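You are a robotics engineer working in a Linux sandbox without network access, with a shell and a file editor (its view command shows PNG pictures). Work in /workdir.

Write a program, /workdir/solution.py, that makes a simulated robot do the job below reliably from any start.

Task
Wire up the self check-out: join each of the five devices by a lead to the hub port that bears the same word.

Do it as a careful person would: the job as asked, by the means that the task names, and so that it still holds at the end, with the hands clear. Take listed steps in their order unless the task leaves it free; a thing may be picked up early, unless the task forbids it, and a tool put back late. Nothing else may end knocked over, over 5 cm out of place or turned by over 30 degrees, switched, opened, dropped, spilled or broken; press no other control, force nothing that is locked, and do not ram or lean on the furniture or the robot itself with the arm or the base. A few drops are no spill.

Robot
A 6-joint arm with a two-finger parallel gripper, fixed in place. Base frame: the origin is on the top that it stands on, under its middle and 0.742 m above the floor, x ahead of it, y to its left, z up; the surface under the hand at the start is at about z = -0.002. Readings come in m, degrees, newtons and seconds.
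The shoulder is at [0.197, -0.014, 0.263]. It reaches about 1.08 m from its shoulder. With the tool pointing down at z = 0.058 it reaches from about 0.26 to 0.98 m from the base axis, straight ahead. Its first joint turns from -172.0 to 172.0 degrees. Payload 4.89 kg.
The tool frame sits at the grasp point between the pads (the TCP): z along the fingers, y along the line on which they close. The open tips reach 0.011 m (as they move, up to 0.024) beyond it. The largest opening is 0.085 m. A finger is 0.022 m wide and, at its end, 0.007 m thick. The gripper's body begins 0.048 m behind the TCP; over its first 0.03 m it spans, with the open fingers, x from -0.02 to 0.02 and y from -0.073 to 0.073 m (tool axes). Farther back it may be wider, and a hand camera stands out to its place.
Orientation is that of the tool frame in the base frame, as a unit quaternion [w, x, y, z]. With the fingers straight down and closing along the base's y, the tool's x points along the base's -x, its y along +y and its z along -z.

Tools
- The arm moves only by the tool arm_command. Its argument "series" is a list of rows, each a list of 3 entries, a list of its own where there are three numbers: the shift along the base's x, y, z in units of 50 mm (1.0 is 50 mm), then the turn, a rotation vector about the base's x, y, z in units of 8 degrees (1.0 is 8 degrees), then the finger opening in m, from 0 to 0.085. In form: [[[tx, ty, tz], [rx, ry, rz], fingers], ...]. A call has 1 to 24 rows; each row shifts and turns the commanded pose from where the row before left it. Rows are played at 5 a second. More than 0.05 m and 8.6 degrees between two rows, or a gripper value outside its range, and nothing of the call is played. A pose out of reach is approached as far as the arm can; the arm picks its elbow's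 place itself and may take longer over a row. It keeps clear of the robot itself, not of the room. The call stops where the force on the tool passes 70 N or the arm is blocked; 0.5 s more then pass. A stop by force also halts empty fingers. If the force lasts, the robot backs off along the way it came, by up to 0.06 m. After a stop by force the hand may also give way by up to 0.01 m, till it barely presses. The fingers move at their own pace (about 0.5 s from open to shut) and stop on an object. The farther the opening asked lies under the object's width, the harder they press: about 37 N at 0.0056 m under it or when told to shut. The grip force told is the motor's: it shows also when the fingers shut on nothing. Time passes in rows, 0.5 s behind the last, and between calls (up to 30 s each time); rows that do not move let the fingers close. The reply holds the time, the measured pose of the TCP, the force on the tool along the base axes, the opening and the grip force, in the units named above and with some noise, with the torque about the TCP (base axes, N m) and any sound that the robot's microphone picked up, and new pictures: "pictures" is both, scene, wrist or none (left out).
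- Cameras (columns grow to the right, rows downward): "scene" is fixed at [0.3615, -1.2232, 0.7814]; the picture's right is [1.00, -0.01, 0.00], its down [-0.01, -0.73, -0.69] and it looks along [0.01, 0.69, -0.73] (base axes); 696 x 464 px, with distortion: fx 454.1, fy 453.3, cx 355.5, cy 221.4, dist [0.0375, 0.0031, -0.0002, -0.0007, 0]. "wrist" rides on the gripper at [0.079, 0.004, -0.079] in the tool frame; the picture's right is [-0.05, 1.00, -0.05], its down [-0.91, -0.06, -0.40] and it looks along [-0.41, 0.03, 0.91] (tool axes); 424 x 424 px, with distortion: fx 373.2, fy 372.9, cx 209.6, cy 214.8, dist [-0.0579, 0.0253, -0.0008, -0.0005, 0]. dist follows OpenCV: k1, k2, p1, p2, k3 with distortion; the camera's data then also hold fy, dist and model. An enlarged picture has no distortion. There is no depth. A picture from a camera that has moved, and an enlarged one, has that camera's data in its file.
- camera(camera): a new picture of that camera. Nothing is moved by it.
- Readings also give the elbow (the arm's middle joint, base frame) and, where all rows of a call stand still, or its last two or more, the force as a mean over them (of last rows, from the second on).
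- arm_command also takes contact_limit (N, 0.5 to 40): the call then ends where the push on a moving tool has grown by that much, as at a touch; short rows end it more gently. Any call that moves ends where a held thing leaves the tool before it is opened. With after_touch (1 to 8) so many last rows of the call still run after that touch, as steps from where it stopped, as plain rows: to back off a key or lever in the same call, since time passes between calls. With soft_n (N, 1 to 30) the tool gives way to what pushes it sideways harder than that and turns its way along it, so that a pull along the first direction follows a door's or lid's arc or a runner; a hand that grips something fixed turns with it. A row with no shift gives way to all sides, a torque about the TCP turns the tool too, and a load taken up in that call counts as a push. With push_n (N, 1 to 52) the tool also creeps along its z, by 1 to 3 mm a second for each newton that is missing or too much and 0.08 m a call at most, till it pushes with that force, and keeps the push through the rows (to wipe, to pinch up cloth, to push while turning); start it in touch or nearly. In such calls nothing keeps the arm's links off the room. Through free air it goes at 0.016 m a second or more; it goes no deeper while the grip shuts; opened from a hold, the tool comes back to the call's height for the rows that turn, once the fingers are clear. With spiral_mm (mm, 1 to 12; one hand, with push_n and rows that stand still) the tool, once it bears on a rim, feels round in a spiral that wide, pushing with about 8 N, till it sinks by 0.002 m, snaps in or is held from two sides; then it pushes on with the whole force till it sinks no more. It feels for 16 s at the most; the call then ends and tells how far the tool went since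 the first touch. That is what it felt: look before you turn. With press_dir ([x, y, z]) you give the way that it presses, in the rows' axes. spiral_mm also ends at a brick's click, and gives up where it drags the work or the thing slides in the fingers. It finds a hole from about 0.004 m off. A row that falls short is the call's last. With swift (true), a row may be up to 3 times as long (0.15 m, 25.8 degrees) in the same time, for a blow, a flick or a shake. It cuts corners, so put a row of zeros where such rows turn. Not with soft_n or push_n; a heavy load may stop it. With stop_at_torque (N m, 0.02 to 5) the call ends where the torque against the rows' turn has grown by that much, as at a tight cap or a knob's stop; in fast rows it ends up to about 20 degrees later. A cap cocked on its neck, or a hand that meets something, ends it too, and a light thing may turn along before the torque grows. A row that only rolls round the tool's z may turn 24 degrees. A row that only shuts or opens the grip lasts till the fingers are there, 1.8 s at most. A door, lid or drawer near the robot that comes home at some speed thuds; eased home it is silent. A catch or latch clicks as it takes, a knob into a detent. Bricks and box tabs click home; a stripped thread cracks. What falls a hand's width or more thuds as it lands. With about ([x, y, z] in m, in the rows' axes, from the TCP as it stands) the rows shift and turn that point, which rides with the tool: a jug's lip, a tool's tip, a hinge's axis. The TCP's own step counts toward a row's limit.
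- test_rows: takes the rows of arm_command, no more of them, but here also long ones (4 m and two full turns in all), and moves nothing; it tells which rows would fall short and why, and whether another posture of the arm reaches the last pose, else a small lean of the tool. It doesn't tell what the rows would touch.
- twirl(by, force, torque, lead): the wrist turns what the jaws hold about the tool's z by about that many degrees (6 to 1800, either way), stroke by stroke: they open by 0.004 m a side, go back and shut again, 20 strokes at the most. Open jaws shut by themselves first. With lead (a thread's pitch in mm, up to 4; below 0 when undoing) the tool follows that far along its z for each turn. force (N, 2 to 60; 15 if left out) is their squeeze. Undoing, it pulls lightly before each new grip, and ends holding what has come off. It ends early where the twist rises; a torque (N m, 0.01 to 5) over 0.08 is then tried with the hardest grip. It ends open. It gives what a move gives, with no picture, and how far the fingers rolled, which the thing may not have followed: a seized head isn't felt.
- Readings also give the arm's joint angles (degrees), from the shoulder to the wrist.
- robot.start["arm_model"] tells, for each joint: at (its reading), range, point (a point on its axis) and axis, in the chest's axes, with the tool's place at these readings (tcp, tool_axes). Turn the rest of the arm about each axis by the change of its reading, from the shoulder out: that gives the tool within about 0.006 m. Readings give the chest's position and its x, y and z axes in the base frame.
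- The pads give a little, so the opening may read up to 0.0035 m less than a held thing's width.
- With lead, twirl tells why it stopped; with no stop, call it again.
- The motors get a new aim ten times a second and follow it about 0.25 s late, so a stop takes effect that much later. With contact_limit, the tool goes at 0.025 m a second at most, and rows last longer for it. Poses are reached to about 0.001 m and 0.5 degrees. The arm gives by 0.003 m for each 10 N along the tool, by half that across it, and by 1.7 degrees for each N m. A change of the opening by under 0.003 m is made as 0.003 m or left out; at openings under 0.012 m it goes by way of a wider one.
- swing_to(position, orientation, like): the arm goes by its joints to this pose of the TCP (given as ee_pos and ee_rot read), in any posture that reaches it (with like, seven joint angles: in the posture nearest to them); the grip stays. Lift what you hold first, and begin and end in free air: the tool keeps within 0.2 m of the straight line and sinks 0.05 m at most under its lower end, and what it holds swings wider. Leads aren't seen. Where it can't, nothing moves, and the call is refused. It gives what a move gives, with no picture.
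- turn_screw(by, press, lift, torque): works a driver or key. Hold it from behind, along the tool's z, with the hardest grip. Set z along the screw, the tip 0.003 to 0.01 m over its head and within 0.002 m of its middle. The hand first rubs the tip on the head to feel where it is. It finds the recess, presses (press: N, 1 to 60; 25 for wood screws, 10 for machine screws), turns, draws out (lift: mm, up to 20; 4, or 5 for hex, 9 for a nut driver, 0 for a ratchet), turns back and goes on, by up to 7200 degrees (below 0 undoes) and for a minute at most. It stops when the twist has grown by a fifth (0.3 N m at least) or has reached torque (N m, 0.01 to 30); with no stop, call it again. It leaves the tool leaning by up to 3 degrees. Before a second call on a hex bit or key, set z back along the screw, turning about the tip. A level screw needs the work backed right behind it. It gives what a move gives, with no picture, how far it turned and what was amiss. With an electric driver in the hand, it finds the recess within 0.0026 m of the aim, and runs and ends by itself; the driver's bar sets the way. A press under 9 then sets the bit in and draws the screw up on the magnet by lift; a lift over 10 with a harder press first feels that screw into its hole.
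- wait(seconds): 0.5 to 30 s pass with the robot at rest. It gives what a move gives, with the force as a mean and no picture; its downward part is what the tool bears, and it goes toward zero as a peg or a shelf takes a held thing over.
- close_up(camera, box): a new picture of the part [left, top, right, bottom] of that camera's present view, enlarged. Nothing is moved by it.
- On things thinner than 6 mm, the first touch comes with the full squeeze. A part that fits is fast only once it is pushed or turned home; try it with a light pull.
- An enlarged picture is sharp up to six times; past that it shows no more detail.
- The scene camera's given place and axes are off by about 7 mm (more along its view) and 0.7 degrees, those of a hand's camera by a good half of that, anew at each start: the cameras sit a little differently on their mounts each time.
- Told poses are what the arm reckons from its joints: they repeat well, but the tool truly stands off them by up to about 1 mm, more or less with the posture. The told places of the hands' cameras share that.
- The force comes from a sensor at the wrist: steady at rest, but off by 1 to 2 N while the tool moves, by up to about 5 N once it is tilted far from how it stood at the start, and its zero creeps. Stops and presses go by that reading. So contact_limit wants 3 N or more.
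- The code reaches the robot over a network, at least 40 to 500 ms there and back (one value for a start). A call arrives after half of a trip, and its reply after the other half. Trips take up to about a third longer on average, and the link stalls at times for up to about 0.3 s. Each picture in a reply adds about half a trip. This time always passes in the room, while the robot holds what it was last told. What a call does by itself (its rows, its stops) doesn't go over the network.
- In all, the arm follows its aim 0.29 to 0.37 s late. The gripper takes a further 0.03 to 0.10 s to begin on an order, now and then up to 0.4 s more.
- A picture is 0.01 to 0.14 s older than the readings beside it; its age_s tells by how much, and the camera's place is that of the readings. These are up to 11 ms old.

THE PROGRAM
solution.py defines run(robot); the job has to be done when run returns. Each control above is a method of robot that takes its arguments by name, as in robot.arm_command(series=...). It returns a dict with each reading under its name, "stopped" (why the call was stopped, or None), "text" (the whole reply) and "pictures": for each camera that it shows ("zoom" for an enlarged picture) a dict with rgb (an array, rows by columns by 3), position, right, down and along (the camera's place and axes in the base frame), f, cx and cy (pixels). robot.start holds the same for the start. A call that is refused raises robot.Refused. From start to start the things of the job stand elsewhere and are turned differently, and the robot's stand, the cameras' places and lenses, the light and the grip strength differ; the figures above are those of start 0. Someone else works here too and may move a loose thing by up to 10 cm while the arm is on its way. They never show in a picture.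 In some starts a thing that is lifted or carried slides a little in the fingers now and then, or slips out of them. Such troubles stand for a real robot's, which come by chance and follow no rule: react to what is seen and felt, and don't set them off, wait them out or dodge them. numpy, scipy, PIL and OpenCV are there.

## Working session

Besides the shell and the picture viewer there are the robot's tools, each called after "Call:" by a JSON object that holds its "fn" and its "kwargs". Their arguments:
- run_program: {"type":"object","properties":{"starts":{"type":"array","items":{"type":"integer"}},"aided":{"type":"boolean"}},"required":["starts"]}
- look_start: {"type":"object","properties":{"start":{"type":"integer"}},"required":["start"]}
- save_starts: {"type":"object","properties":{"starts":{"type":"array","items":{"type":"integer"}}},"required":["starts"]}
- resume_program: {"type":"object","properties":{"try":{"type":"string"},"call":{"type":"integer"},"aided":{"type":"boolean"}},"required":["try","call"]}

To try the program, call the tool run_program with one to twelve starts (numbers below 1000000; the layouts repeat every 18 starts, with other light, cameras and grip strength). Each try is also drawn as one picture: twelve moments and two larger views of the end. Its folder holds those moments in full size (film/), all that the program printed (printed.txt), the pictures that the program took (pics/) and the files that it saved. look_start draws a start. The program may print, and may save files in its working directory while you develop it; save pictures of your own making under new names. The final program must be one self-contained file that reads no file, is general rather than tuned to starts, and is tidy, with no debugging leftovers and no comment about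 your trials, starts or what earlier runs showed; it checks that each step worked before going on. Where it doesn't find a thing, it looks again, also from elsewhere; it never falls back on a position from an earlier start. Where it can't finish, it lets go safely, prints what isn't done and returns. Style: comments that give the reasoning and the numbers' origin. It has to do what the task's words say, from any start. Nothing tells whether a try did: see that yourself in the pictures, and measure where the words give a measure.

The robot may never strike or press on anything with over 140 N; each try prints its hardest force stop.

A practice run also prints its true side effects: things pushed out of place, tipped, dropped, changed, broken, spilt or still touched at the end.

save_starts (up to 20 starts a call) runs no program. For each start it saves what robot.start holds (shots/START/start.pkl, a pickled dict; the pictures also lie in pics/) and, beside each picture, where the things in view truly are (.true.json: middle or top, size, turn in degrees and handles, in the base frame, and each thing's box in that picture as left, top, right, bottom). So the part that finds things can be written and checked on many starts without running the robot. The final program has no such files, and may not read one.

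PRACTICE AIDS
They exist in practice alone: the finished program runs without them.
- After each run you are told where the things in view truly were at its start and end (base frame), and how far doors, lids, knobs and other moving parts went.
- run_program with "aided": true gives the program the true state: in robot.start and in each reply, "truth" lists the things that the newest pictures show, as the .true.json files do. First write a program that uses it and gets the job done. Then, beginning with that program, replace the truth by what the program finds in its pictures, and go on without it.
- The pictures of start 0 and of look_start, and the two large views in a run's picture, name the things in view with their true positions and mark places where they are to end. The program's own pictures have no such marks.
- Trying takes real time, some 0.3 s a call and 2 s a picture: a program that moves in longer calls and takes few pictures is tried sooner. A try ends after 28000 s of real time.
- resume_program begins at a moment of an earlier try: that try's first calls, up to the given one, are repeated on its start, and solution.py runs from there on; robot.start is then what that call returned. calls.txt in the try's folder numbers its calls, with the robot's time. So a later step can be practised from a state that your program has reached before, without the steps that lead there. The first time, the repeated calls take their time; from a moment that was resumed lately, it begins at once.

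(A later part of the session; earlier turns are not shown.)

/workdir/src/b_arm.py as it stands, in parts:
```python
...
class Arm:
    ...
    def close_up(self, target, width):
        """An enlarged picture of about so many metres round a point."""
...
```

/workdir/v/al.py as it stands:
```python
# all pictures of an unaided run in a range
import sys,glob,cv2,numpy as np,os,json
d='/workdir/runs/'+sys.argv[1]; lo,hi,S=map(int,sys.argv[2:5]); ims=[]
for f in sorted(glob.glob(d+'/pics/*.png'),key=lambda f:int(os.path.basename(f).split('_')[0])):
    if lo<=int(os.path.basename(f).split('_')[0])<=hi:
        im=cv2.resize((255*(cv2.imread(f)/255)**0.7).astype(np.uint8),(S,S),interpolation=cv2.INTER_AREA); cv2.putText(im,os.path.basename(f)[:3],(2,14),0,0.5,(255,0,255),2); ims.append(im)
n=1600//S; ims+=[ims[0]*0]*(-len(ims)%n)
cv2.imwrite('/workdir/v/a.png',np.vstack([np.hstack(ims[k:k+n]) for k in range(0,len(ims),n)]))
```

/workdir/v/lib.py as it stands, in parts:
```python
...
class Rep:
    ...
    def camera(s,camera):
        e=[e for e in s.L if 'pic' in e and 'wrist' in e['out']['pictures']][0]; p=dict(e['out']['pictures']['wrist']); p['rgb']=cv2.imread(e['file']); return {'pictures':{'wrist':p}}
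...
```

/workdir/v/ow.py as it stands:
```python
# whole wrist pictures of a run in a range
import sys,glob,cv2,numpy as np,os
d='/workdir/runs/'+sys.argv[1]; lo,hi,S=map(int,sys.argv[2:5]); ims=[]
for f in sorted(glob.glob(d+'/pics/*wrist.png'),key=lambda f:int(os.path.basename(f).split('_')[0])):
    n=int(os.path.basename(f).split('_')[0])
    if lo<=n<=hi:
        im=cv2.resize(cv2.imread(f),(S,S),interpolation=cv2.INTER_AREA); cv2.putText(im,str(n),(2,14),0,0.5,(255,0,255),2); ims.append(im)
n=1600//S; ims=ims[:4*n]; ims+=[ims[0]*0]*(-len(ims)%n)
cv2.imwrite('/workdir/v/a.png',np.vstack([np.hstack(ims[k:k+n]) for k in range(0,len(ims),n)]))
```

View /workdir/v/b.png

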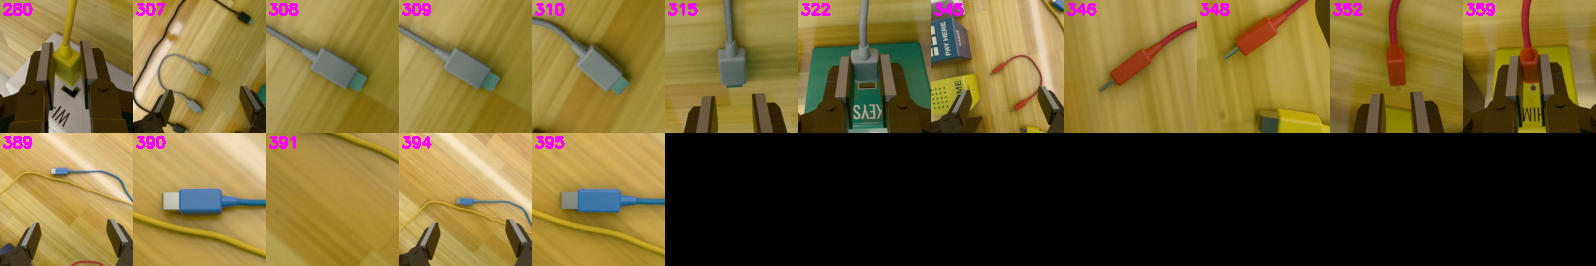

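```bash
cd /workdir && cat src/b_arm.py
```

```text
# ---------------------------------------------------------------- the arm

OPEN = 0.085
MOST_ROWS = 24          # in one call
TIP = 0.024             # how far the nearly shut fingers reach beyond the TCP
LEAD_ROOM = 0.04        # the empty hand travels at least this far over the table, clear of the leads
PAD_HALF = 0.011        # half a finger's width
PLATE = ((-0.14, -0.215, -1), (0.153, 0.14, 0.105))      # corners of the block that the robot stands on
POST = (-0.1, -0.146)   # the post on that block
BY_POST = -100          # from this angle of the first joint on, the forearm is near the post; 12 more, and it is behind
DOWN = np.diag([-1.0, 1.0, -1.0])       # the tool in a level frame: fingers down, closing along y, the camera behind


class Trouble(Exception):
    """A step did not work."""


class OutOfReach(Trouble):
    """The arm cannot get to a pose. It has touched nothing."""


def box_distance(points, low, high):
    """Distance of points from an axis-parallel box, below zero inside it."""
    beyond = np.maximum(np.asarray(low) - points, points - np.asarray(high))
    return np.linalg.norm(np.maximum(beyond, 0), axis=-1) + np.minimum(beyond.max(-1), 0)


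def device_boxes(right, left):
    """Boxes that hold any of the devices: one for the housing, one for aerials or paper farther back."""
    return [((0, right, -1), (0.2, left, 0.1)), ((0.045, right + 0.015, -1), (0.2, left - 0.015, 0.17))]


def hand_outline(opening):
    """Balls (x, y, z, radius in the tool frame) at the hand's corners. The pads may come 4 mm nearer than the rest."""
    gap = opening / 2
    # A finger's slanting outer link has balls all along it, since a housing's edge may meet it anywhere.
    link = np.linspace((0.014, gap + 0.028, -0.018, 0), (0.008, 0.068, -0.065, 0.005), 6)
    corners = [(PAD_HALF, gap + 0.007, TIP, -0.004), (0.02, gap + 0.01, -0.035, 0), *link]
    balls = [(a * x, b * y, z, r) for x, y, z, r in corners for a in (-1, 1) for b in (-1, 1)]
    balls += [(-0.054, y, z, 0) for y in (-0.018, 0.018) for z in (-0.083, -0.122)]
    return np.array(balls + [(0.086, 0, -0.097, 0.025), (0, 0, -0.125, 0.04), (0, 0, -0.18, 0.042)])


class Kinematics:
    """Closed-form joint angles of the arm, elbow up, and its clearance.

    The wrist has two postures: it sets the hand off from the forearm's end outward (1) or inward (-1).
    """

    def __init__(self, start):
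        model = start["arm_model"]
        point = np.array(model["point"]) + start["chest position"]
        across = np.array(model["axis"][1])
        self.pivot = point[0]
        self.upper_side, self.fore_side, self.wrist_side = (point[[1, 3, 5]] - point[0]) @ across
        self.upper = np.linalg.norm(np.cross(point[3] - point[1], across))
        self.fore = np.linalg.norm(point[4] - point[3])
        self.wrist, self.hand = np.abs(np.array(model["axis"][5:]) @ np.subtract(model["tcp"], model["point"][5]))
        self.ranges = np.delete(np.array(model["range"]), 2, 0)
        self.posture = 1
        self.table = 0.0
        self.row = None         # frame at the foot of the housings' fronts: x into them, y along them to the left
        self.housings = device_boxes(-0.55, 0.55)

    def in_posture(self, posture):
        other = copy.copy(self)
        other.posture = posture
        return other

    def solve(self, p, rot):
        """For n tool poses: the joint angles, the degrees left to the nearest limit, the links as balls."""
        z = rot[:, :, 2]
        centre = p - self.hand * z - self.pivot
        radius = np.hypot(centre[:, 0], centre[:, 1])
        swing = np.arctan2(centre[:, 1], centre[:, 0]) - np.arcsin(np.minimum(self.wrist_side / radius, 1))
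        ahead = np.stack([np.cos(swing), np.sin(swing), 0 * swing], -1)
        across = np.cross(UP, ahead)
        sideways = np.sum(z * across, -1)
        outward = unit(np.cross(z, across))
        axis = self.posture * outward
        end = centre - self.wrist * axis
        out, high = np.sum(end * ahead, -1), end[:, 2]
        cosine = (out ** 2 + high ** 2 - self.upper ** 2 - self.fore ** 2) / (2 * self.upper * self.fore)
        bend = np.arccos(np.clip(cosine, -1, 1))
        lift = np.arctan2(out, high) - np.arctan2(self.fore * np.sin(bend), self.upper + self.fore * np.cos(bend))
        nod = lift + bend + np.arctan2(outward[:, 2], np.sum(outward * ahead, -1)) - np.pi * (self.posture < 0)
        roll = np.arctan2(np.sum(rot[:, :, 1] * axis, -1), -np.sum(rot[:, :, 0] * axis, -1))
        joints = np.degrees(np.stack([swing, lift, bend, nod, self.posture * np.arccos(sideways), roll], -1))
        spare = np.minimum(joints - self.ranges[:, 0], self.ranges[:, 1] - joints).min(-1)
        # Near its three singular postures the arm follows badly: those count as limits too.
        spare = np.min([spare, joints[:, 2] - 12, 70 - np.abs(np.abs(joints[:, 4]) - 90),
                        (radius - self.wrist_side - 0.03) * 500], 0)

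        elbow = self.upper * (np.sin(lift)[:, None] * ahead + np.cos(lift)[:, None] * UP)
        forearm_end = end + (self.fore_side - self.wrist_side) * across
        forearm_start = elbow + self.fore_side * across
        upper_arm = [self.upper_side * across + k * elbow for k in np.linspace(0, 1, 7)]
        forearm = [forearm_start + k * (forearm_end - forearm_start) for k in np.linspace(0, 1, 7)]
        return joints, spare, np.stack(upper_arm + forearm + [end, centre], 1) + self.pivot

    def forward(self, joints):
        """Tool places and axes for n sets of joint angles."""
        swing, lift, bend, nod, tilt, roll = np.radians(joints).T[..., None]
        ahead = np.hstack([np.cos(swing), np.sin(swing), 0 * swing])
        across = np.cross(UP, ahead)

        def leaning(angle):
            return np.sin(angle) * ahead + np.cos(angle) * UP
        axis = leaning(lift + bend - nod + np.pi / 2)
        z = np.sin(tilt) * np.cross(across, axis) + np.cos(tilt) * across
        x = -np.cos(roll) * axis - np.sin(roll) * np.cross(z, axis)
        p = (self.pivot + self.wrist_side * across + self.upper * leaning(lift) + self.fore * leaning(lift + bend)
             + self.wrist * axis + self.hand * z)
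        return p, np.stack([x, np.cross(z, x), z], -1)

    def swing_toward(self, point):
        return self.solve(point[None], DOWN[None])[0][0, 0]

    def joint_way(self, start, goal):
        """Tool poses while all joints turn evenly, each within a row's 0.05 m and 8.6 degrees of the last."""
        count = 1
        while True:
            p, rot = self.forward(np.linspace(start, goal, count + 1))
            spins = np.linalg.norm(to_rotvec(rot[1:] @ rot[:-1].swapaxes(1, 2)), axis=1)
            longest = max(np.linalg.norm(np.diff(p, axis=0), axis=1).max() / 0.048, np.degrees(spins.max()) / 8.3,
                          np.abs(goal - start).max() / count / 12)
            if longest <= 1:
                return [Pose(*pair) for pair in zip(p[1:], rot[1:])]
            count = int(count * longest) + 1

    def check(self, poses, opening, working=False):
        """For each pose: the joint angles, the spare degrees, and the spare room (below zero is too near).

        A travelling hand keeps 20 mm from the room and stays over the leads. A working one may come within 4 mm.
        """
        p, rot = np.array([pose.p for pose in poses]), np.array([pose.R for pose in poses])
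        joints, spare, links = self.solve(p, rot)
        outline = hand_outline(opening)
        hand = p[:, None] + np.einsum("nij,kj->nki", rot, outline[:, :3])
        balls = np.concatenate([hand, links[:, 7:]], 1)

        room = [balls[..., 2] - self.table - (0 if working else LEAD_ROOM)]
        if self.row is not None:
            local = self.row.into(balls)
            room += [box_distance(local, *box) for box in self.housings] + [0.27 - local[..., 0]]     # and the wall
        room = np.min(room, 0) - np.concatenate([outline[:, 3], [0.065] * 9]) - (0.004 if working else 0.02)

        # The robot's own parts, as large as test_rows shows that it takes them, and 8 mm more.
        stand = np.min([box_distance(balls, *PLATE),
                        np.linalg.norm(balls[..., :2] - POST, axis=-1) - 0.039,
                        box_distance(balls, self.pivot - 0.2 * UP, self.pivot) - 0.07], 0)      # the arm's foot
        stand -= np.concatenate([outline[:, 3], [0.077] * 7, [0.06] * 2])
        limbs = np.linalg.norm(hand[:, :, None] - links[:, None, :14], axis=-1)
        limbs -= outline[:, 3, None] + np.repeat([0.085, 0.043], 7)
        return joints, spare, np.min([room.min(1), stand.min(1) - 0.008, limbs.min((1, 2)) - 0.008], 0)

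    def workable(self, poses, opening=0.024):
        """Can the arm work through these poses, without its wrist flipping round between two of them?"""
        joints, spare, room = self.check(poses, opening, working=True)
        return spare.min() > 2 and room.min() > 0 and np.abs(np.diff(joints, axis=0)).max(initial=0) < 60

    def clear_of(self, pose, opening):
        """The nearest pose to a working one from which the hand may travel."""
        shifts = sorted(itertools.product((0, -0.02, -0.04), (0, -0.03, 0.03), (0, 0.02, 0.04, 0.07, 0.1, 0.14)),
                        key=np.linalg.norm)
        poses = [pose.shifted(self.row.R @ by) for by in shifts]
        _, spare, room = self.check(poses, opening)
        return poses[np.argmax(np.minimum(room, 0) + np.minimum(spare - 2, 0))]

    def ways(self, start, goal, opening):
        """Clear ways by the joints, the shortest first: direct, then with shoulder and elbow raised, or off the post.

        They should have about as much room as their ends. Failing that, they may use 7 mm of the least margin, 8 mm.
        """
        ends, _, at_ends = self.check([start, goal], opening)
        lifts = ((0, 0), (4, 0), (4, 8), (12, 0), (0, 20), (12, 15), (-10, 35), (25, 10), (10, 40))
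        for least, (shoulder, elbow) in itertools.product((np.clip(at_ends.min() - 0.003, -0.007, 0), -0.007), lifts):
            raised = ends - [0, shoulder, elbow, shoulder + elbow, 0, 0]
            routes = [[raised.mean(0)]] + [raised] * (shoulder + elbow > 0)
            if raised[:, 0].min() < BY_POST:
                routes.append(np.maximum(raised, [BY_POST] + [-np.inf] * 5))
            for stops in ([ends[0], *route, ends[1]] for route in routes):
                way = [pose for pair in zip(stops, stops[1:]) for pose in self.joint_way(*pair)]
                if self.check(way, opening)[2].min() > least:
                    yield way


def straight(start, goal, step=0.04, degrees=7.5):
    """Poses along the straight way, without the start."""
    spin = to_rotvec(goal.R @ start.R.T)
    count = int(max(np.linalg.norm(goal.p - start.p) / step, np.degrees(np.linalg.norm(spin)) / degrees)) + 1
    parts = np.arange(1, count + 1)[:, None] / count
    return [Pose(p, rot @ start.R) for p, rot in zip(start.p + parts * (goal.p - start.p), from_rotvec(parts * spin))]


def through(poses, **pace):
    """Poses along straight ways from the first pose through the others."""
    return [pose for a, b in zip(poses, poses[1:]) for pose in straight(a, b, **pace)]


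class Arm:
    """Moves the robot and takes its pictures."""

    def __init__(self, robot):
        self.robot = robot
        self.kin = Kinematics(robot.start)
        self.snaps = 0
        self.note(robot.start)
        self.opening = min(self.width, OPEN)
        self.correction = Pose()
        self.lens = View(robot.camera(camera="wrist")["pictures"]["wrist"])
        self.told_mount = self.pose.inverse() @ self.lens.told

    def note(self, reply):
        self.pose = pose_of(reply)
        self.force = np.array(reply["ft_force"])
        self.width = reply["grip_width"]
        self.snaps += "snap" in reply.get("text", "").partition("heard:")[2]
        self.joints = np.delete(np.array(reply["joint angles"]), 2)     # the third of the seven told is fixed
        self.kin.posture = np.sign(self.joints[4])
        return reply

    def call(self, control, **arguments):
        try:
            return control(**arguments)
        except self.robot.Refused as refusal:
            raise Trouble(f"the robot refuses a call: {refusal}") from refusal

    @property
    def mount(self):
        return self.told_mount @ self.correction

    def miss(self, pose):
        """How far the tool is from a pose: in mm or in degrees, whichever is more."""
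        left = self.pose.inverse() @ pose
        return max(np.linalg.norm(left.p) / MM, np.degrees(np.linalg.norm(to_rotvec(left.R))))

    def rows(self, poses, opening):
        return [[((b.p - a.p) / 0.05).tolist(), (np.degrees(to_rotvec(b.R @ a.R.T)) / 8).tolist(), float(opening)]
                for a, b in zip([self.pose] + poses, poses)]

    def play(self, poses, opening=None, **options):
        """Run through the poses, a row for each. Rows are steps, so none may follow a stop or a row that fell short."""
        self.opening = self.opening if opening is None else opening
        rows = self.rows(poses, self.opening)
        for part in (slice(first, first + MOST_ROWS) for first in range(0, len(rows), MOST_ROWS)):
            reply = self.note(self.call(self.robot.arm_command, series=rows[part], **options))
            if reply["stopped"] or self.miss(poses[part][-1]) > 6:
                break
        return reply

    def line(self, goal, step=0.04, **options):
        return self.play(straight(self.pose, goal, step), **options)

    def shift(self, by, step=0.04, **options):
        return self.line(self.pose.shifted(by), step, **options)

    def grip(self, opening):
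        return self.play([self.pose], opening)

    def resting_force(self):
        self.play([self.pose] * 2)
        return self.force

    def settle_at(self, goal):
        """Take out the millimetre by which a long move misses."""
        for _ in range(2):
            if self.miss(goal) > 0.25:
                self.line(goal)

    def reaches(self, way, opening):
        """Does the robot find that it can follow a way? A long one is tested in longer rows."""
        poses = way[::-1 - len(way) // MOST_ROWS][::-1]
        return "short by" not in self.call(self.robot.test_rows, series=self.rows(poses, opening))["text"]

    def way_to(self, goal, opening):
        """A clear way for the empty hand: of the first few, one that the robot passes too, if there is one."""
        doubtful = []
        for way in itertools.islice(self.kin.ways(self.pose, goal, opening), 6):
            if self.reaches(way, opening):
                return way
            doubtful.append(way)
        if not doubtful:
            raise OutOfReach("no clear way")
        return doubtful[0]

    def go_to(self, goal, opening):
        """Travel with the empty hand. Out of tight places and into them it goes straight and slowly."""
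        wider = max(opening, self.opening)
        start, end = self.kin.clear_of(self.pose, wider), self.kin.clear_of(goal, opening)
        if np.any(start.p != self.pose.p):
            self.line(start, 0.02)
        way = self.way_to(end, opening) + [end]         # the row that stands still lets the arm come to rest
        if np.any(end.p != goal.p):
            way += straight(end, goal, 0.015) + [goal]
        if self.play(way, opening)["stopped"]:
            raise Trouble("the arm met something on its way")
        if self.miss(goal) > 6:
            raise OutOfReach("the arm fell short")

    def set_posture(self, posture):
        """Turn the wrist over if need be, high over the table before the hub, at a pose that both postures reach."""
        if posture != self.kin.posture:
            swing = self.kin.swing_toward(self.kin.row.out([-0.1, 0, 0]))
            pose = Pose(*(part[0] for part in self.kin.forward([[swing, 20, 105, 150, 90, -90]])))
            self.go_to(pose, self.opening)
            joints = self.kin.in_posture(posture).check([pose], 0)[0][0]
            self.note(self.call(self.robot.swing_to, position=pose.p.tolist(), like=np.insert(joints, 2, 0).tolist(),
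                                orientation=np.roll(Rotation.from_matrix(pose.R).as_quat(), 1).tolist()))
            if posture != self.kin.posture:
                raise Trouble("the wrist did not turn over")

    def aim_camera(self, target, choices, rolls=range(0, 360, 20)):
        """Aim the hand camera at a point, if it can be done. The choices are (its offset from the point, cost)."""
        poses, costs = [], []
        hand = self.mount.inverse()
        spins = [Pose(rot=turn(UP, roll)) @ hand for roll in rolls]
        for offset, cost in choices:
            along = -unit(offset)
            right = unit(np.cross(self.kin.row.R[:, 0] + 0.5 * UP, along))
            camera = Pose(target + offset, np.column_stack([right, np.cross(along, right), along]))
            poses += [camera @ spin for spin in spins]
            costs += [cost] * len(spins)
        joints, spare, clearance = self.kin.check(poses, OPEN)
        travel = np.abs(joints - self.joints)
        shut_in = joints[:, 0] < BY_POST - 12       # from there few ways lead back to the work
        costs = np.array(costs) + (travel.max(1) + travel.mean(1)) / 200 + 9 * shut_in
        downward = np.array([pose.R[2, 2] < -0.3 for pose in poses])
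        usable = np.flatnonzero((spare > 4) & (clearance > 0) & downward)
        for index in usable[np.argsort(costs[usable])][:8]:
            try:
                self.go_to(poses[index], OPEN)
                return True
            except OutOfReach:
                continue
        return False

    def scene_picture(self):
        return View(self.robot.camera(camera="scene")["pictures"]["scene"])

    def hand_view(self, picture):
        """A picture of the hand camera, with the fingers marked in it."""
        view = View(picture, self.correction)
        tip = np.interp(self.width, (0.02, 0.05, OPEN), (TIP, 0.021, 0.011))
        for side in (-1, 1):
            corners = [(x, side * (self.width / 2 + y), z) for x in (-PAD_HALF, PAD_HALF)
                       for y, z in ((0, tip), (0.007, tip), (0.013, tip - 0.006), (0, -0.03), (0.03, -0.02))]
            cv2.fillConvexPoly(view.fingers, cv2.convexHull(view.project(self.pose.out(corners)).astype(np.int32)), 255)
        view.fingers = ndimage.maximum_filter(view.fingers, 2 * int(view.focal[0] / 200) + 1)       # 0.6 mm more
        return view

    def picture(self):
        return self.hand_view(self.robot.camera(camera="wrist")["pictures"]["wrist"])

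    def close_up(self, target, width):
        """An enlarged picture of about so many metres round a point."""
        self.lens.pose = self.pose @ self.mount
        size = self.lens.rgb.shape[0]
        half = int(np.clip(self.lens.focal[0] * width / 2 / self.lens.pose.into(target)[2], size / 12, size / 2))
        u, v = np.clip(self.lens.project(target), half, size - half).astype(int).tolist()
        reply = self.call(self.robot.close_up, camera="wrist", box=[u - half, v - half, u + half, v + half])
        return self.hand_view(reply["pictures"]["zoom"])


def stations(frame, distance, elevation, bearing=0):
    """Camera places round the wanted one; bearing 0 looks along the frame's x. Costs grow with the deviation."""
    def offset(rise, side):
        return frame.R @ turn(UP, side) @ [-np.cos(np.radians(rise)), 0, np.sin(np.radians(rise))]
    wanted = offset(elevation, bearing)
    found = []
    for rise, side, stretch in itertools.product((-30, -20, -10, 0, 10, 20), (0, -15, 15, -30, 30, -60, 60, -90, 90),
                                                 (1, 0.8, 1.25, 1.6)):
        direction = offset(elevation + rise, bearing + side)
        found.append((direction * distance * stretch, angle_between(direction, wanted) / 15 + 2 * abs(stretch - 1)))
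    return found
```

```bash
cd /workdir && export OMP_NUM_THREADS=1 && python3 v/al.py 051_start70010 560 873 200; cp v/a.png v/b.png; python3 v/ow.py 051_start70010 200 610 400
```

```text
(no output)
```

View /workdir/v/b.png

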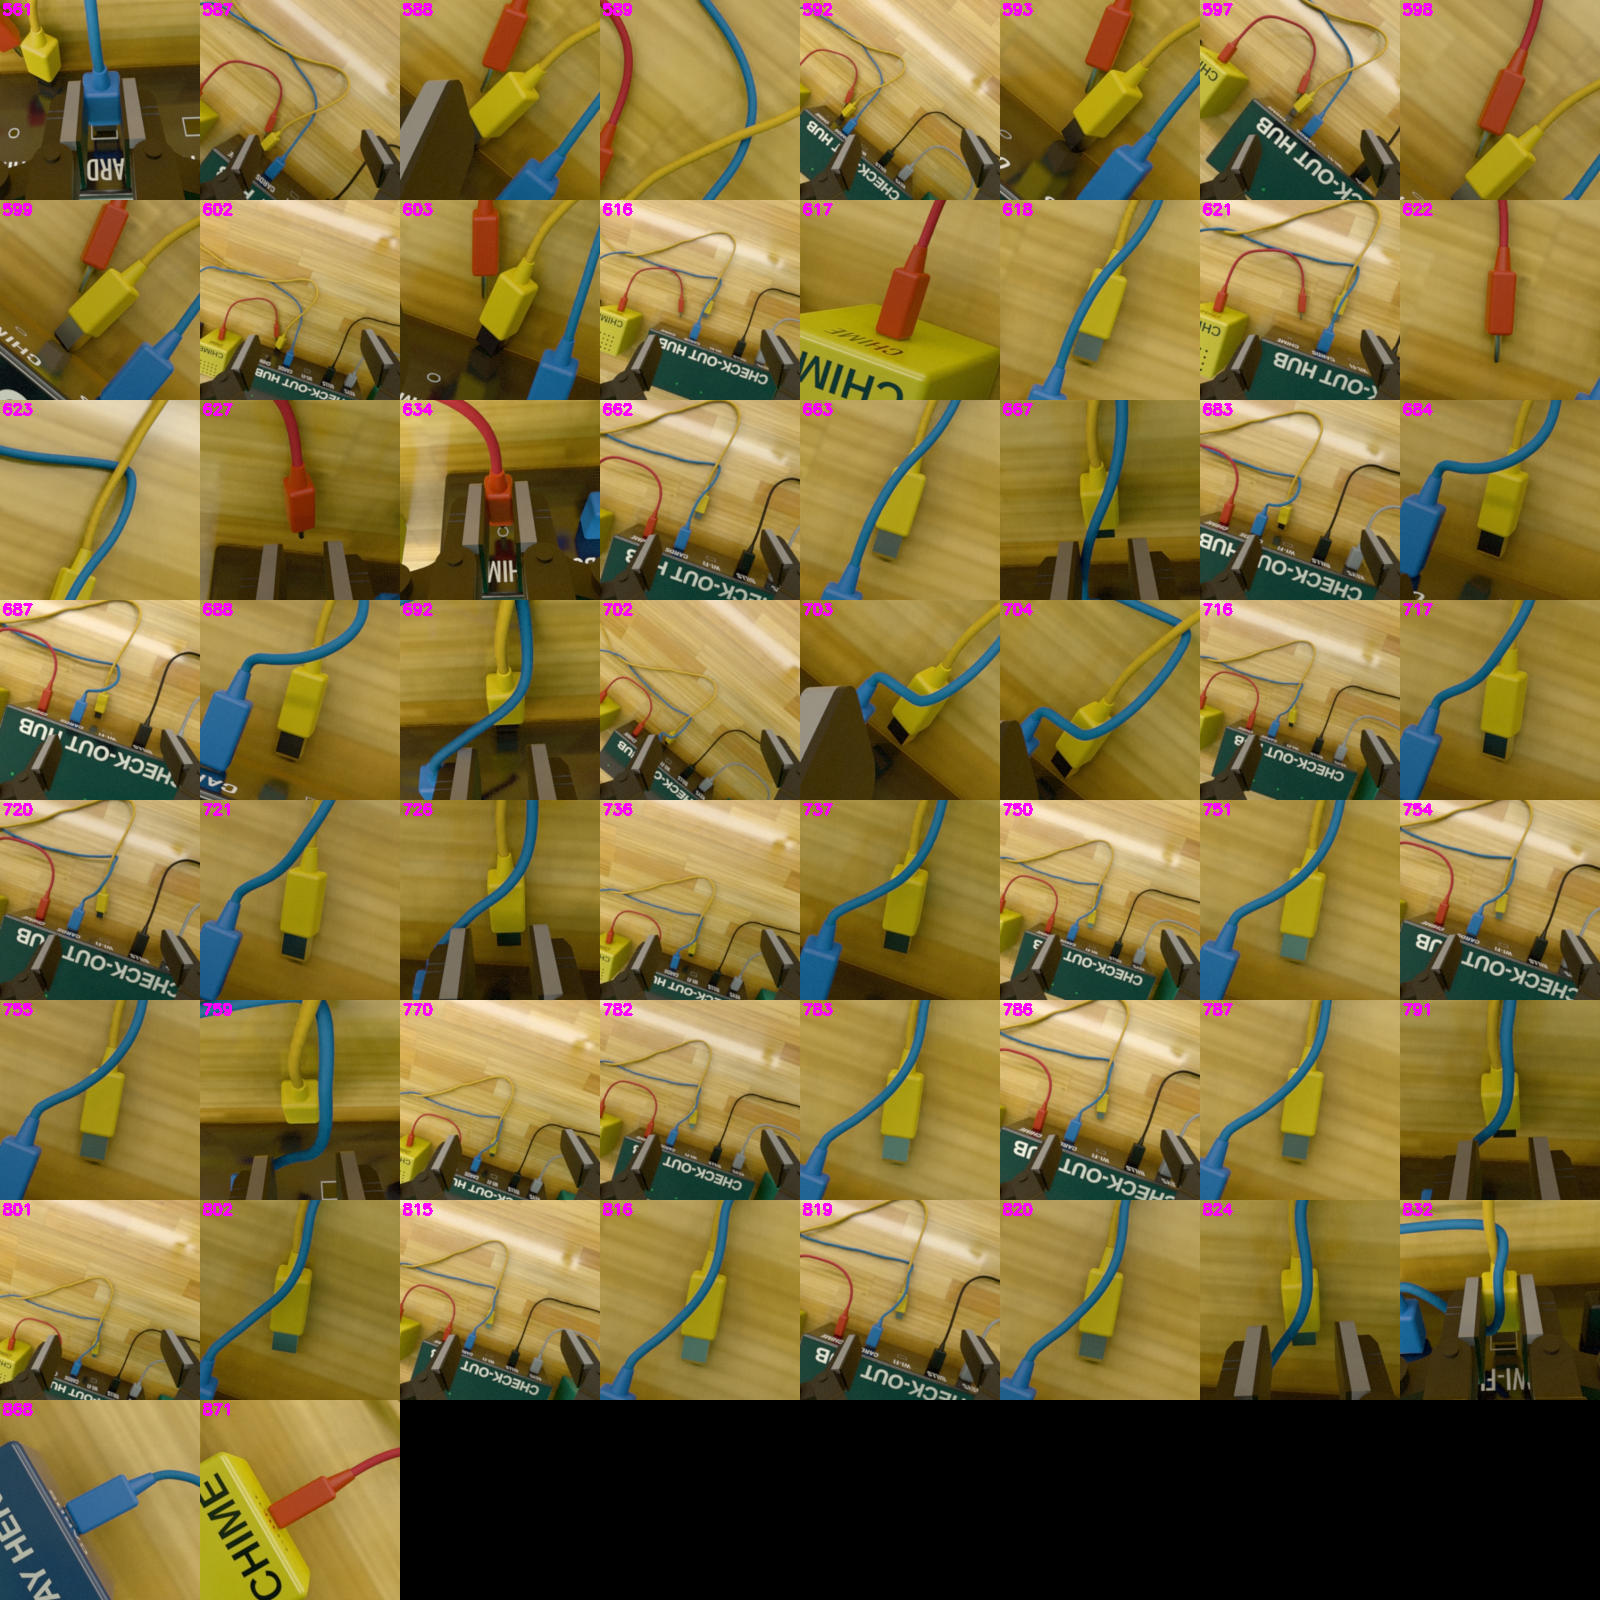

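View /workdir/v/a.png

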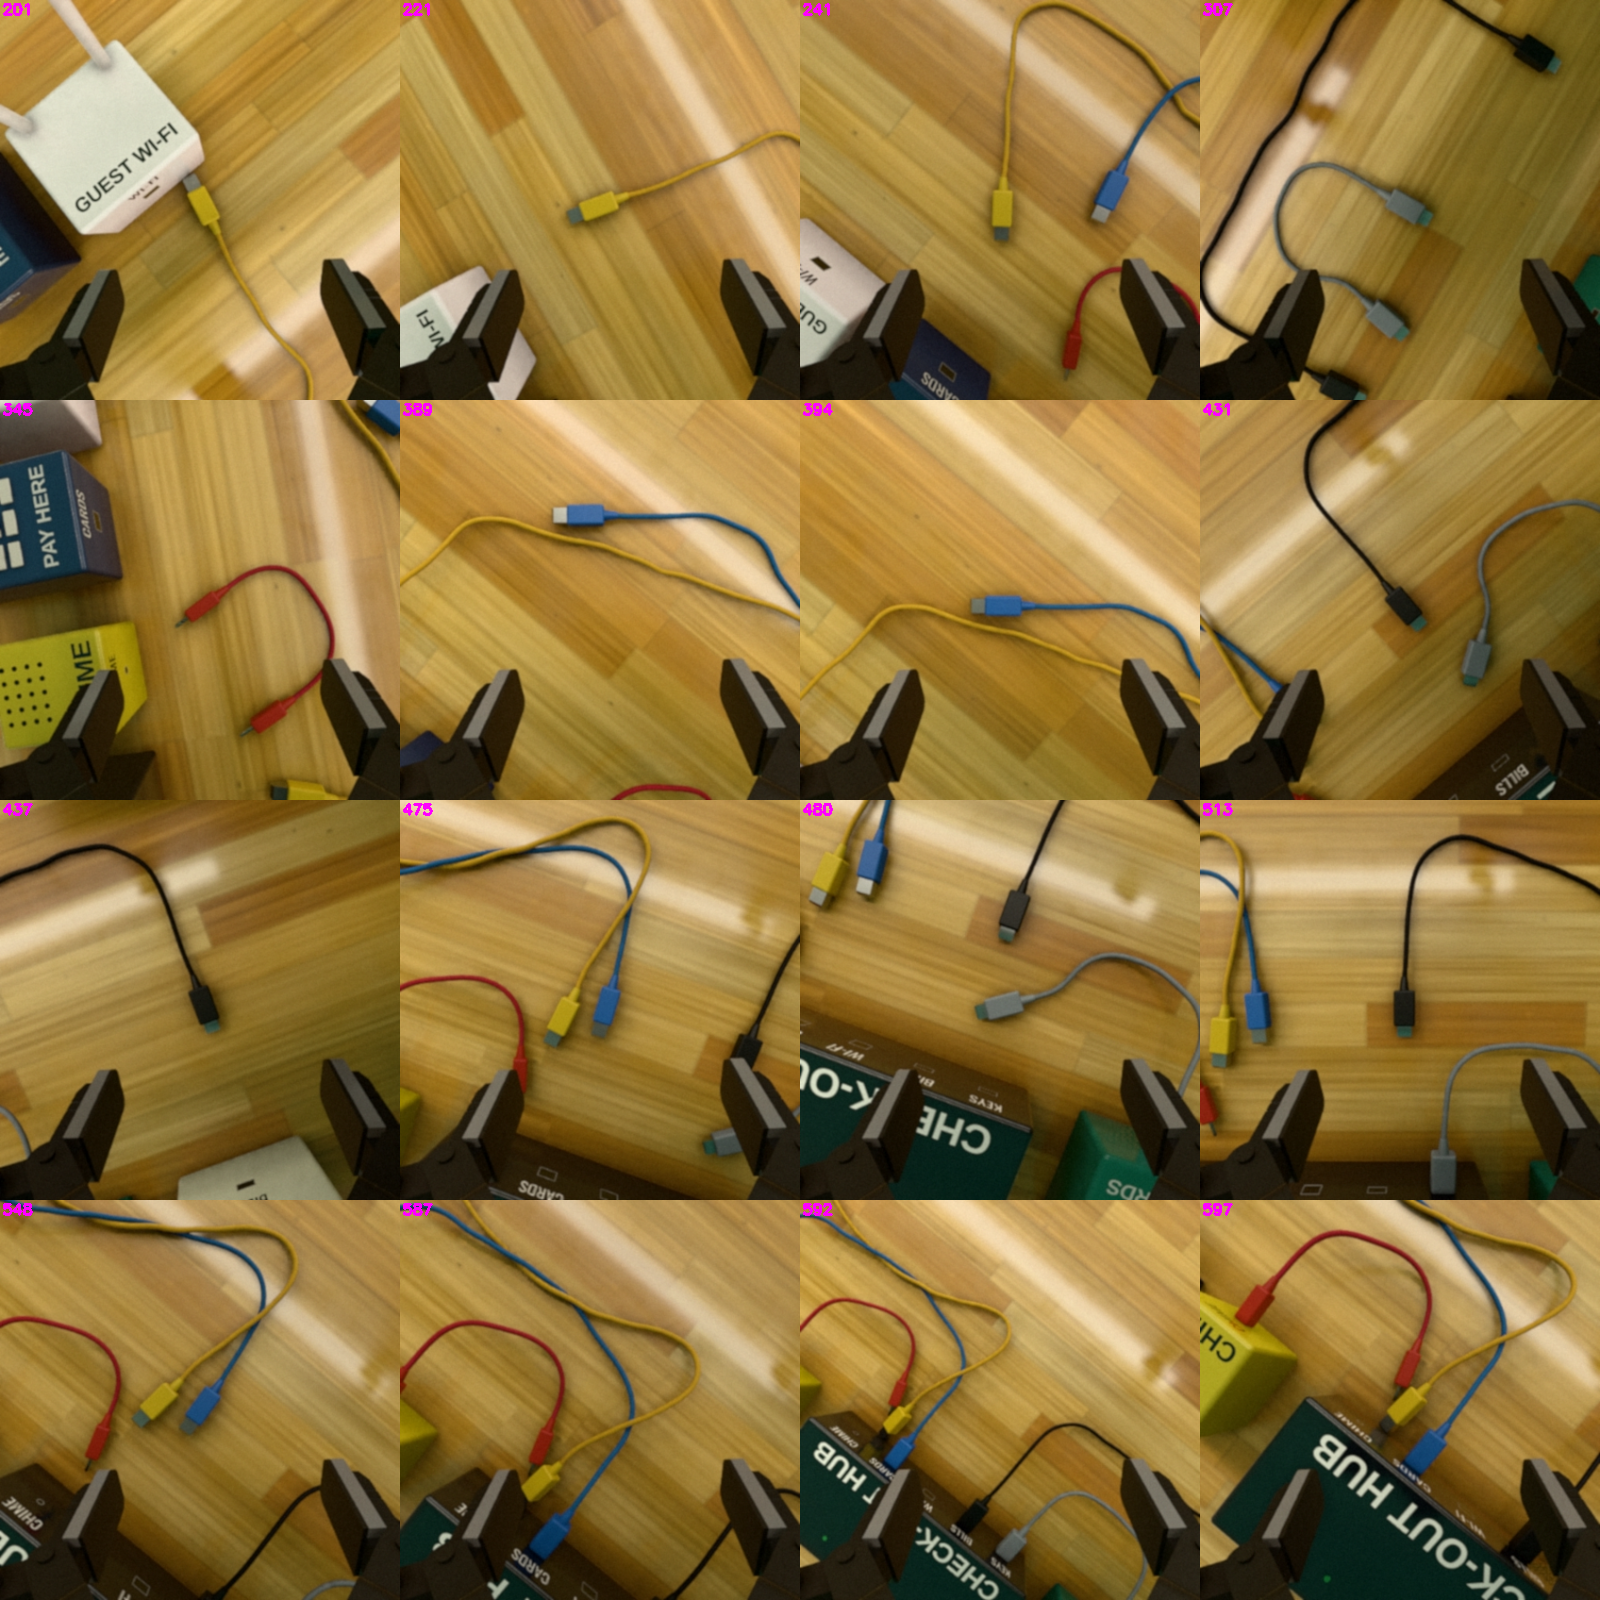

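```bash
cd /workdir && cat src/g_grasp.py
```

```text
# ---------------------------------------------------------------- choosing a grip

HOVER = 0.052           # the hand comes down on a plug from so high, and lifts it as far: over the plugs in the ports
SKIM = 0.009            # a plug that lies under another is first drawn out at this height, over the cords on the table
MOST_TRIES = 6          # at one plug, before the others get their turn
CORD_OPENING = 0.016    # leaves 5 mm on each side of a cord
STAND_OFF = 0.012       # a carried plug's nose keeps so far from the housings


def side_grip(lead, lean, back=0, roll=0, skew=0):
    """The tool's frame in that of a lying plug. The hand leans back, rolls aside and is turned by so many degrees.

    The pads end 1 mm over the plug's underside and 4.5 mm behind its shoulder, which has to meet the housing,
    or so many mm farther back.
    """
    rot = turn(UP, skew) @ turn((1, 0, 0), roll) @ turn((0, 1, 0), -lean) @ DOWN
    low = PAD_HALF * abs(rot[2, 0]) + (lead.width / 2 + 0.009) * abs(rot[2, 1])
    tip = [-(4.5 + back) * MM - PAD_HALF * abs(rot[0, 0]), 0, 1 * MM - lead.height / 2 + low]
    return Pose(tip - TIP * rot[:, 2], rot)


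def takes_hold(lean, back, roll, skew):
    """Do the pads of a side grip get a hold? From 26 mm back they pinch the strain relief, which takes more skew.

    A roll lifts them, and a lean toward the cord lifts their front ends. Far back, that brings them over the plug.
    """
    toward_cord, aside = (lean, skew) if skew < 90 else (-lean, skew - 180)
    if back >= 26:
        return roll == 0 and toward_cord <= 15
    return abs(aside) < 20 and (back < 12 or roll == 0 or toward_cord <= 5)


def corner_grip(lead, lean, back, side):
    """The same for a plug that stands out of a port, taken across two opposite edges.

    With a side of 1 or -1 the fingers close along its diagonal. That is best, for then their squeeze does not twist it.
    """
    rot = turn((1, 0, 0), side * np.degrees(np.arctan2(lead.height, lead.width))) @ turn((0, 1, 0), -lean) @ DOWN
    return Pose([-(18 + back) * MM, 0, 0] - 0.013 * rot[:, 2], rot)


def finger_points(opening):
    """Points all over the two fingers, in the tool frame. They are 7 mm thick at the tip, then 13 mm and more."""
    section = [(0, 24), (3.5, 24), (7, 24), (7, 21), (10, 18), (13, 18), (13, 12), (13, 5), (15, -3), (20, -10),
               (28, -18), (0, 18), (0, 12), (0, 5), (0, -3), (0, -10)]
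    return np.array([(x, side * (opening / 2 + y * MM), z * MM)
                     for x in np.linspace(-PAD_HALF, PAD_HALF, 7) for side in (-1, 1) for y, z in section])


def distance_from_plug(points, lead, plug, cord=0):
    """How near some points come to a plug, with so much of its cord straight behind it."""
    local = plug.into(points)
    nose, tail = np.array(PORT_SIZES[lead.kind]) / 2, lead.body + lead.relief + cord
    return np.min([box_distance(local, lead.middle - lead.half, lead.middle + lead.half),
                   box_distance(local, (0, *-nose), (lead.nose, *nose)),
                   box_distance(local, (-tail, 0, 0), (-lead.body, 0, 0)) - lead.radii.mean()])


def fits_port(kin, lead, port, grip):
    """Can the arm bring a plug in this grip into the port with this frame, with 2 mm to spare on each side?"""
    return kin.workable([port @ Pose([x, y, 0]) @ grip for x in (-lead.nose - STAND_OFF, 0) for y in (-2 * MM, 2 * MM)])


def carrying_way(row, lead, plug, goal, grip, sidestep=(0, 0)):
    """Tool poses that take a plug up, away from the housings, and across to over a goal."""
    def raised(frame, most_x):
        x, _, z = row.into(frame.p)
        return frame.shifted(row.R @ [min(0, most_x - x), 0, HOVER + lead.height / 2 - z])
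    limit, frames = -lead.nose - STAND_OFF, [plug]
    if any(sidestep):
        frames += [plug.shifted(SKIM * UP), plug.shifted(row.R @ [*sidestep, SKIM])]
    frames += [raised(frames[-1], 0), raised(frames[-1], limit), raised(goal, limit)]
    return through([frame @ grip for frame in frames], step=0.02, degrees=5)


# Grips as (lean, back, roll, skew), the best first. A lean of 25 degrees keeps the hand well off the housings.
SQUARE_GRIPS = sorted(itertools.product(range(0, 50, 5), (0, 3, 6, 10)), key=lambda g: abs(g[0] - 25) / 20 + g[1] / 8)
CORNER_GRIPS = sorted(itertools.product(range(0, 50, 5), (0, 3, 7), (-1, 1, -0.8, 0.8)),
                      key=lambda g: abs(g[0] - 20) / 20 + g[1] / 8 - 20 * abs(g[2]))
# Good enough to lay a plug down elsewhere.
ROUGH_GRIPS = sorted((grip for grip in itertools.product(
    range(-40, 45, 5), (-6, 0, 12, 26), (0, -8, 8, -15, 15), (0, 180, -15, 165, 15, 195, -40, 140, 40, 220))
    if takes_hold(*grip)),
    key=lambda g: abs(g[0]) / 50 + abs(g[1]) / 20 + abs(g[2]) / 9 + abs((g[3] + 90) % 180 - 90) / 25 + (g[3] > 90))

SIDESTEPS = sorted(itertools.product((0, -0.03, -0.06, -0.09), (0, -0.012, 0.012, -0.03, 0.03)), key=np.linalg.norm)

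# With a resting place, the plug is laid down there. With no grip, it is drawn out by its cord.
Plan = namedtuple("Plan", "end posture grip opening sidestep resting_place", defaults=[None] * 5)


class End:
    """One end of a lead: its port, where its plug was last seen lying, and how the arm can get it in.

    A port too near for the outward wrist is served with the inward one. Where the arm reaches a port only with
    the hand rolled aside, the plug is first stood in the lead's port on the hub, to be taken anew from there.
    """

    def __init__(self, kin, lead, port, hub_port):
        self.lead, self.port, self.first_port = lead, port, port
        self.name = f"the {lead.name} lead at {'the hub' if port is hub_port else 'its device'}"
        self.plug, self.seated, self.regrip = None, False, None
        self.tries, self.looks, self.failed_grips, self.drawn_out = 0, 0, [], False
        for self.posture in (1, -1):
            self.grips = self.fitting_grips(kin.in_posture(self.posture))
            if self.grips:
                return
        self.posture, self.first_port = 1, hub_port
        for grip in (corner_grip(lead, *choice) for choice in CORNER_GRIPS):
            if fits_port(kin, lead, port, grip) and fits_port(kin, lead, hub_port, grip):
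                self.regrip, self.grips = grip, self.fitting_grips(kin)
                return

    def fitting_grips(self, kin):
        grips = (side_grip(self.lead, *choice) for choice in SQUARE_GRIPS)
        return [grip for grip in grips if fits_port(kin, self.lead, self.first_port, grip)]

    def untried_first(self, grips):
        """The grips in their order, but those last that put the hand about where it was when a try failed."""
        return sorted(grips, key=lambda grip: sum(np.linalg.norm(grip.out(-0.05 * UP) - failed.out(-0.05 * UP)) < 0.012
                                                  for failed in self.failed_grips))

    def would_cover(self, plug, reach=0.06):
        """Would this end, once in its port, hang over a lying plug? It is stiff for 0.06 m; then the cord sags."""
        x, y, _ = self.port.into(plug.out([(0, 0, 0), (-0.03, 0, 0)])).T
        return np.any((x > -reach) & (np.abs(y) < 0.03))


class Planner:
    """Chooses the end to go on with, and how to take its plug."""

    def __init__(self, kin, ends):
        self.kin, self.ends = kin, ends
        self.cord_maps = []

    def note_cords(self, view):
        """Mark the cords in a picture: they differ from the median around them twice as much as wood grain does."""
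        rgb = cv2.GaussianBlur(view.rgb, (0, 0), 1)
        around = cv2.medianBlur(rgb.astype(np.uint8), 25).astype(np.float32)
        self.cord_maps.append((view, (np.linalg.norm(shades(rgb) - shades(around), axis=-1) > 0.25).astype(np.float32)))

    def cords_at(self, place):
        """What part of the table round a plug's place is taken by cords. One cord across it makes about 0.12."""
        patch = grid(place, np.arange(-0.045, 0.02, 2 * MM), np.arange(-0.018, 0.019, 2 * MM))
        parts = [view.sample(patch, cords).mean() for view, cords in self.cord_maps if view.sees(patch).all()]
        return max(parts, default=0.06)

    def fenced_in(self, place):
        """Is a place between the ports of a short lead that is plugged in? Its bow stands in the fingers' way."""
        return any(a.lead is b.lead and a.seated and b.seated and np.linalg.norm(a.port.p - b.port.p) < 0.2
                   and a.port.into(place.p)[1] * b.port.into(place.p)[1] < 0
                   for a, b in itertools.combinations(self.ends, 2))

    def room_around(self, end, points):
        """How far points keep from the other plugs, be they lying or in their ports."""
        others = [other for other in self.ends if other is not end and (other.seated or other.plug)]
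        return min((distance_from_plug(points, other.lead, other.plug or other.port) for other in others), default=1)

    def opening_for(self, kin, end, plug, grip):
        """An opening with which the hand can come down on a plug, if there is one.

        The narrowest leaves no room for a cord between finger and plug. After a failure a wider one has its turn.
        """
        way = [(plug @ grip).shifted(z * UP) for z in (0, 0.005, HOVER / 2, HOVER)]
        if kin.workable(way, end.lead.width):
            for more in (9, 6, 3.5, 13) if len(end.failed_grips) % 2 else (3.5, 6, 9, 13):
                opening = end.lead.width + more * MM
                fingers = np.vstack([pose.out(finger_points(opening)) for pose in way])
                if (distance_from_plug(fingers, end.lead, plug) > 1.5 * MM and self.room_around(end, fingers) > 0
                        and kin.workable(way, opening)):
                    return opening
        return None

    def sidestep_for(self, end, plug, grip):
        """How far back and aside a taken plug has to go, to rise past the plugs in the ports and their stiff cords."""
        lead, row = end.lead, self.kin.row
        above = [other for other in self.ends if other.seated and np.linalg.norm(other.port.p - plug.p) < 0.14]
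        held = grid(plug, np.linspace(-lead.body - lead.relief, lead.nose, 9), np.linspace(-1, 1, 3) * lead.width / 2)
        fingers = (plug @ grip).out(finger_points(lead.width))
        for step in SIDESTEPS:
            out = row.R @ [*step, SKIM]
            drawn = fingers + np.linspace(SKIM * UP, out, 12)[:, None]
            rising = [points.reshape(-1, 3) + np.linspace(out, out + (HOVER - SKIM) * UP, 9)[:, None]
                      for points in (held, fingers)]
            if all(distance_from_plug(points, other.lead, other.port, cord) > spare for other in above
                   for points, cord, spare in ((rising[0], 0.035, 2 * MM), (rising[1], 0, 0), (drawn, 0, 0))):
                return step
        return -0.06, 0

    def straight_in(self, end, plug):
        """The plan that brings a plug from where it lies into its port, if there is one."""
        kin = self.kin.in_posture(end.posture)
        for grip in end.untried_first(end.grips):
            opening = self.opening_for(kin, end, plug, grip)
            if opening:
                step = self.sidestep_for(end, plug, grip)
                if kin.workable(carrying_way(kin.row, end.lead, plug, end.first_port, grip, step)):
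                    return Plan(end, end.posture, grip, opening, step)
        return None

    def resting_places(self, end, springback):
        """Free places from which a plug can be brought straight in, bare and near ones first.

        Its cord stays lying from about 0.13 m behind it, and turns it back by some part once it is let go.
        """
        row, lead, plug = self.kin.row, end.lead, end.plug
        places = [row @ level_pose([x, row.into(plug.p)[1] + y, lead.height / 2], heading) for x, y, heading in
                  itertools.product((-0.04, -0.07, -0.1, -0.13), np.arange(-0.24, 0.25, 0.02), (0, -25, 25))]

        def swing(place):
            return springback * np.radians(heading_of(-place.into(plug.out([-0.13, 0, 0]))))
        places.sort(key=lambda place: np.linalg.norm(place.p - plug.p) + np.linalg.norm(place.p - end.port.p) / 2
                    + abs(swing(place)) / 20 + self.cords_at(place) + 0.15 * self.fenced_in(place))
        for place in places:
            if (np.linalg.norm(place.p - plug.p) > 0.02
                    and self.room_around(end, place.out(np.outer(np.linspace(-0.05, 0.01, 7), (1, 0, 0)))) > 0.028
                    and not any(other.would_cover(place) for other in self.ends if other is not end)
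                    and all(self.straight_in(end, moved_plug(lead, place, [-0.004, y, 0, 0, 0, swing(place) + twist]))
                            for y, twist in itertools.product((-0.008, 0.008), (-0.15, 0.15)))):
                yield place

    def laying_aside(self, end):
        """The plan that lays an awkward plug down at a better place, if there is one."""
        grips = end.untried_first(side_grip(end.lead, *choice) for choice in ROUGH_GRIPS)
        for springback in (0.7, 0):
            places = list(itertools.islice(self.resting_places(end, springback), 25))
            for posture, grip in itertools.product((1, -1), grips) if places else ():
                kin = self.kin.in_posture(posture)
                opening = self.opening_for(kin, end, end.plug, grip)
                if opening:
                    step = self.sidestep_for(end, end.plug, grip)
                    for place in places:
                        way = carrying_way(kin.row, end.lead, end.plug, place, grip, step)
                        if kin.workable(way + [place @ grip], opening):
                            return Plan(end, posture, grip, opening, step, place)
        return None

    def cord_pull(self, end, cord):
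        """A posture and tool poses that pinch a cord and draw it the way it lies, till the plug is past the pinch.

        If the arm can, it then draws on away from the housings, till the plug trails 0.06 m from them.
        """
        row = self.kin.row
        for onward, near, lean, skew, posture in itertools.product((True, False), range(2, len(cord) - 3),
                                                                   (0, 20, -20), (0, 180), (1, -1)):
            rot = turn(UP, skew) @ turn((0, 1, 0), -lean) @ DOWN
            pinch = cord[near] @ Pose((PAD_HALF * abs(rot[2, 0]) - end.lead.radii[1]) * UP - TIP * rot[:, 2], rot)
            way = [pinch] + [pinch.shifted(frame.p - cord[near].p + SKIM * UP) for frame in cord[near:2 * near + 5]]
            too_near = row.into(way[-1].p)[0] + np.linalg.norm(cord[near].p - end.plug.p) + 0.06
            if onward and too_near > 0:
                way += straight(way[-1], way[-1].shifted(-too_near * row.R[:, 0]), 0.01)
            fingers = np.vstack([pose.out(finger_points(CORD_OPENING)) for pose in way])
            if (self.room_around(end, fingers) > 0
                    and self.kin.in_posture(posture).workable([pinch.shifted(HOVER * UP)] + way[1:], CORD_OPENING)):
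                return posture, way
        return None

    def at_hand(self, patient):
        """The ends whose turn it may be. Those that go by way of the hub need that port and its neighbours empty."""
        needed = [end.first_port.p for end in self.ends if end.regrip and not end.seated and patient]
        return [end for end in self.ends if end.plug and end.grips and end.tries < MOST_TRIES
                and not any(np.linalg.norm(end.port.p - port) < 0.06 for port in needed)
                and not any(other.seated and other.port is end.first_port for other in self.ends)]

    def choose(self, patient, favourite=None):
        """The next plan: the one of least cost, where a failed try costs 1.

        No plug goes in over one that still lies there, nor its cord, if that can be helped. Ends that go by way of
        the hub come first. Then come those near the robot, where there is little room and other leads would take that.
        """
        lying, options = self.at_hand(patient), []
        for end in lying:
            plan = self.straight_in(end, end.plug)
            cramped = end.posture < 0 or box_distance(end.plug.p, *PLATE) < 0.12
            cost = len(end.failed_grips) - (end is favourite) / 2 - 8 * bool(end.regrip) - 4 * cramped
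            others = [other for other in lying if other is not end]
            beneath, under_cord, by_cord = ([other for other in others if end.would_cover(other.plug, reach)]
                                            for reach in (0.06, 0.11, 0.17))
            if plan:
                crowded = self.room_around(end, (end.plug @ plan.grip).out(finger_points(plan.opening))) < 4 * MM
                hindrance = 20 * bool(beneath) + 2.5 * bool(under_cord) + 1.5 * bool(by_cord)
                options.append((cost + (crowded or any(plan.sidestep)) + hindrance, plan))
                options += [(cost + 5 + other.tries, other) for other in beneath]
            else:
                options.append((cost + 3, end))
        for _, option in sorted(options, key=lambda pair: pair[0]):
            plan = option if isinstance(option, Plan) else self.laying_aside(option)
            if plan or not option.drawn_out:
                return plan or Plan(option)
        return None
```

```bash
cd /workdir && for d in runs/0[345]*_start*; do s=${d##*start}; s=${s%%_*}; if [ $((s % 18)) = 8 ]; then echo "== $d"; cat $d/printed.txt | cut -c1-120 | tail -6; fi; done 2>/dev/null; cat > solution.py <<'E'
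def run(robot):
    s=robot.start
    print(s['text'][:900])
    robot.camera(camera='wrist'); robot.close_up(camera='scene',box=[340,110,460,230])
E
```

```text
== runs/030_start134
All five leads are plugged in at both ends.
== runs/031_start180008
All five leads are plugged in at both ends.
== runs/045_start34010
All five leads are plugged in at both ends.
== runs/051_start70010
the yellow lead at the hub: a finger came down on something
the yellow lead at the hub: a finger came down on something
the yellow lead at the hub: a finger came down on something
the yellow lead at the hub: a finger came down on something
the arm met something on its way
All five leads are plugged in at both ends.
```

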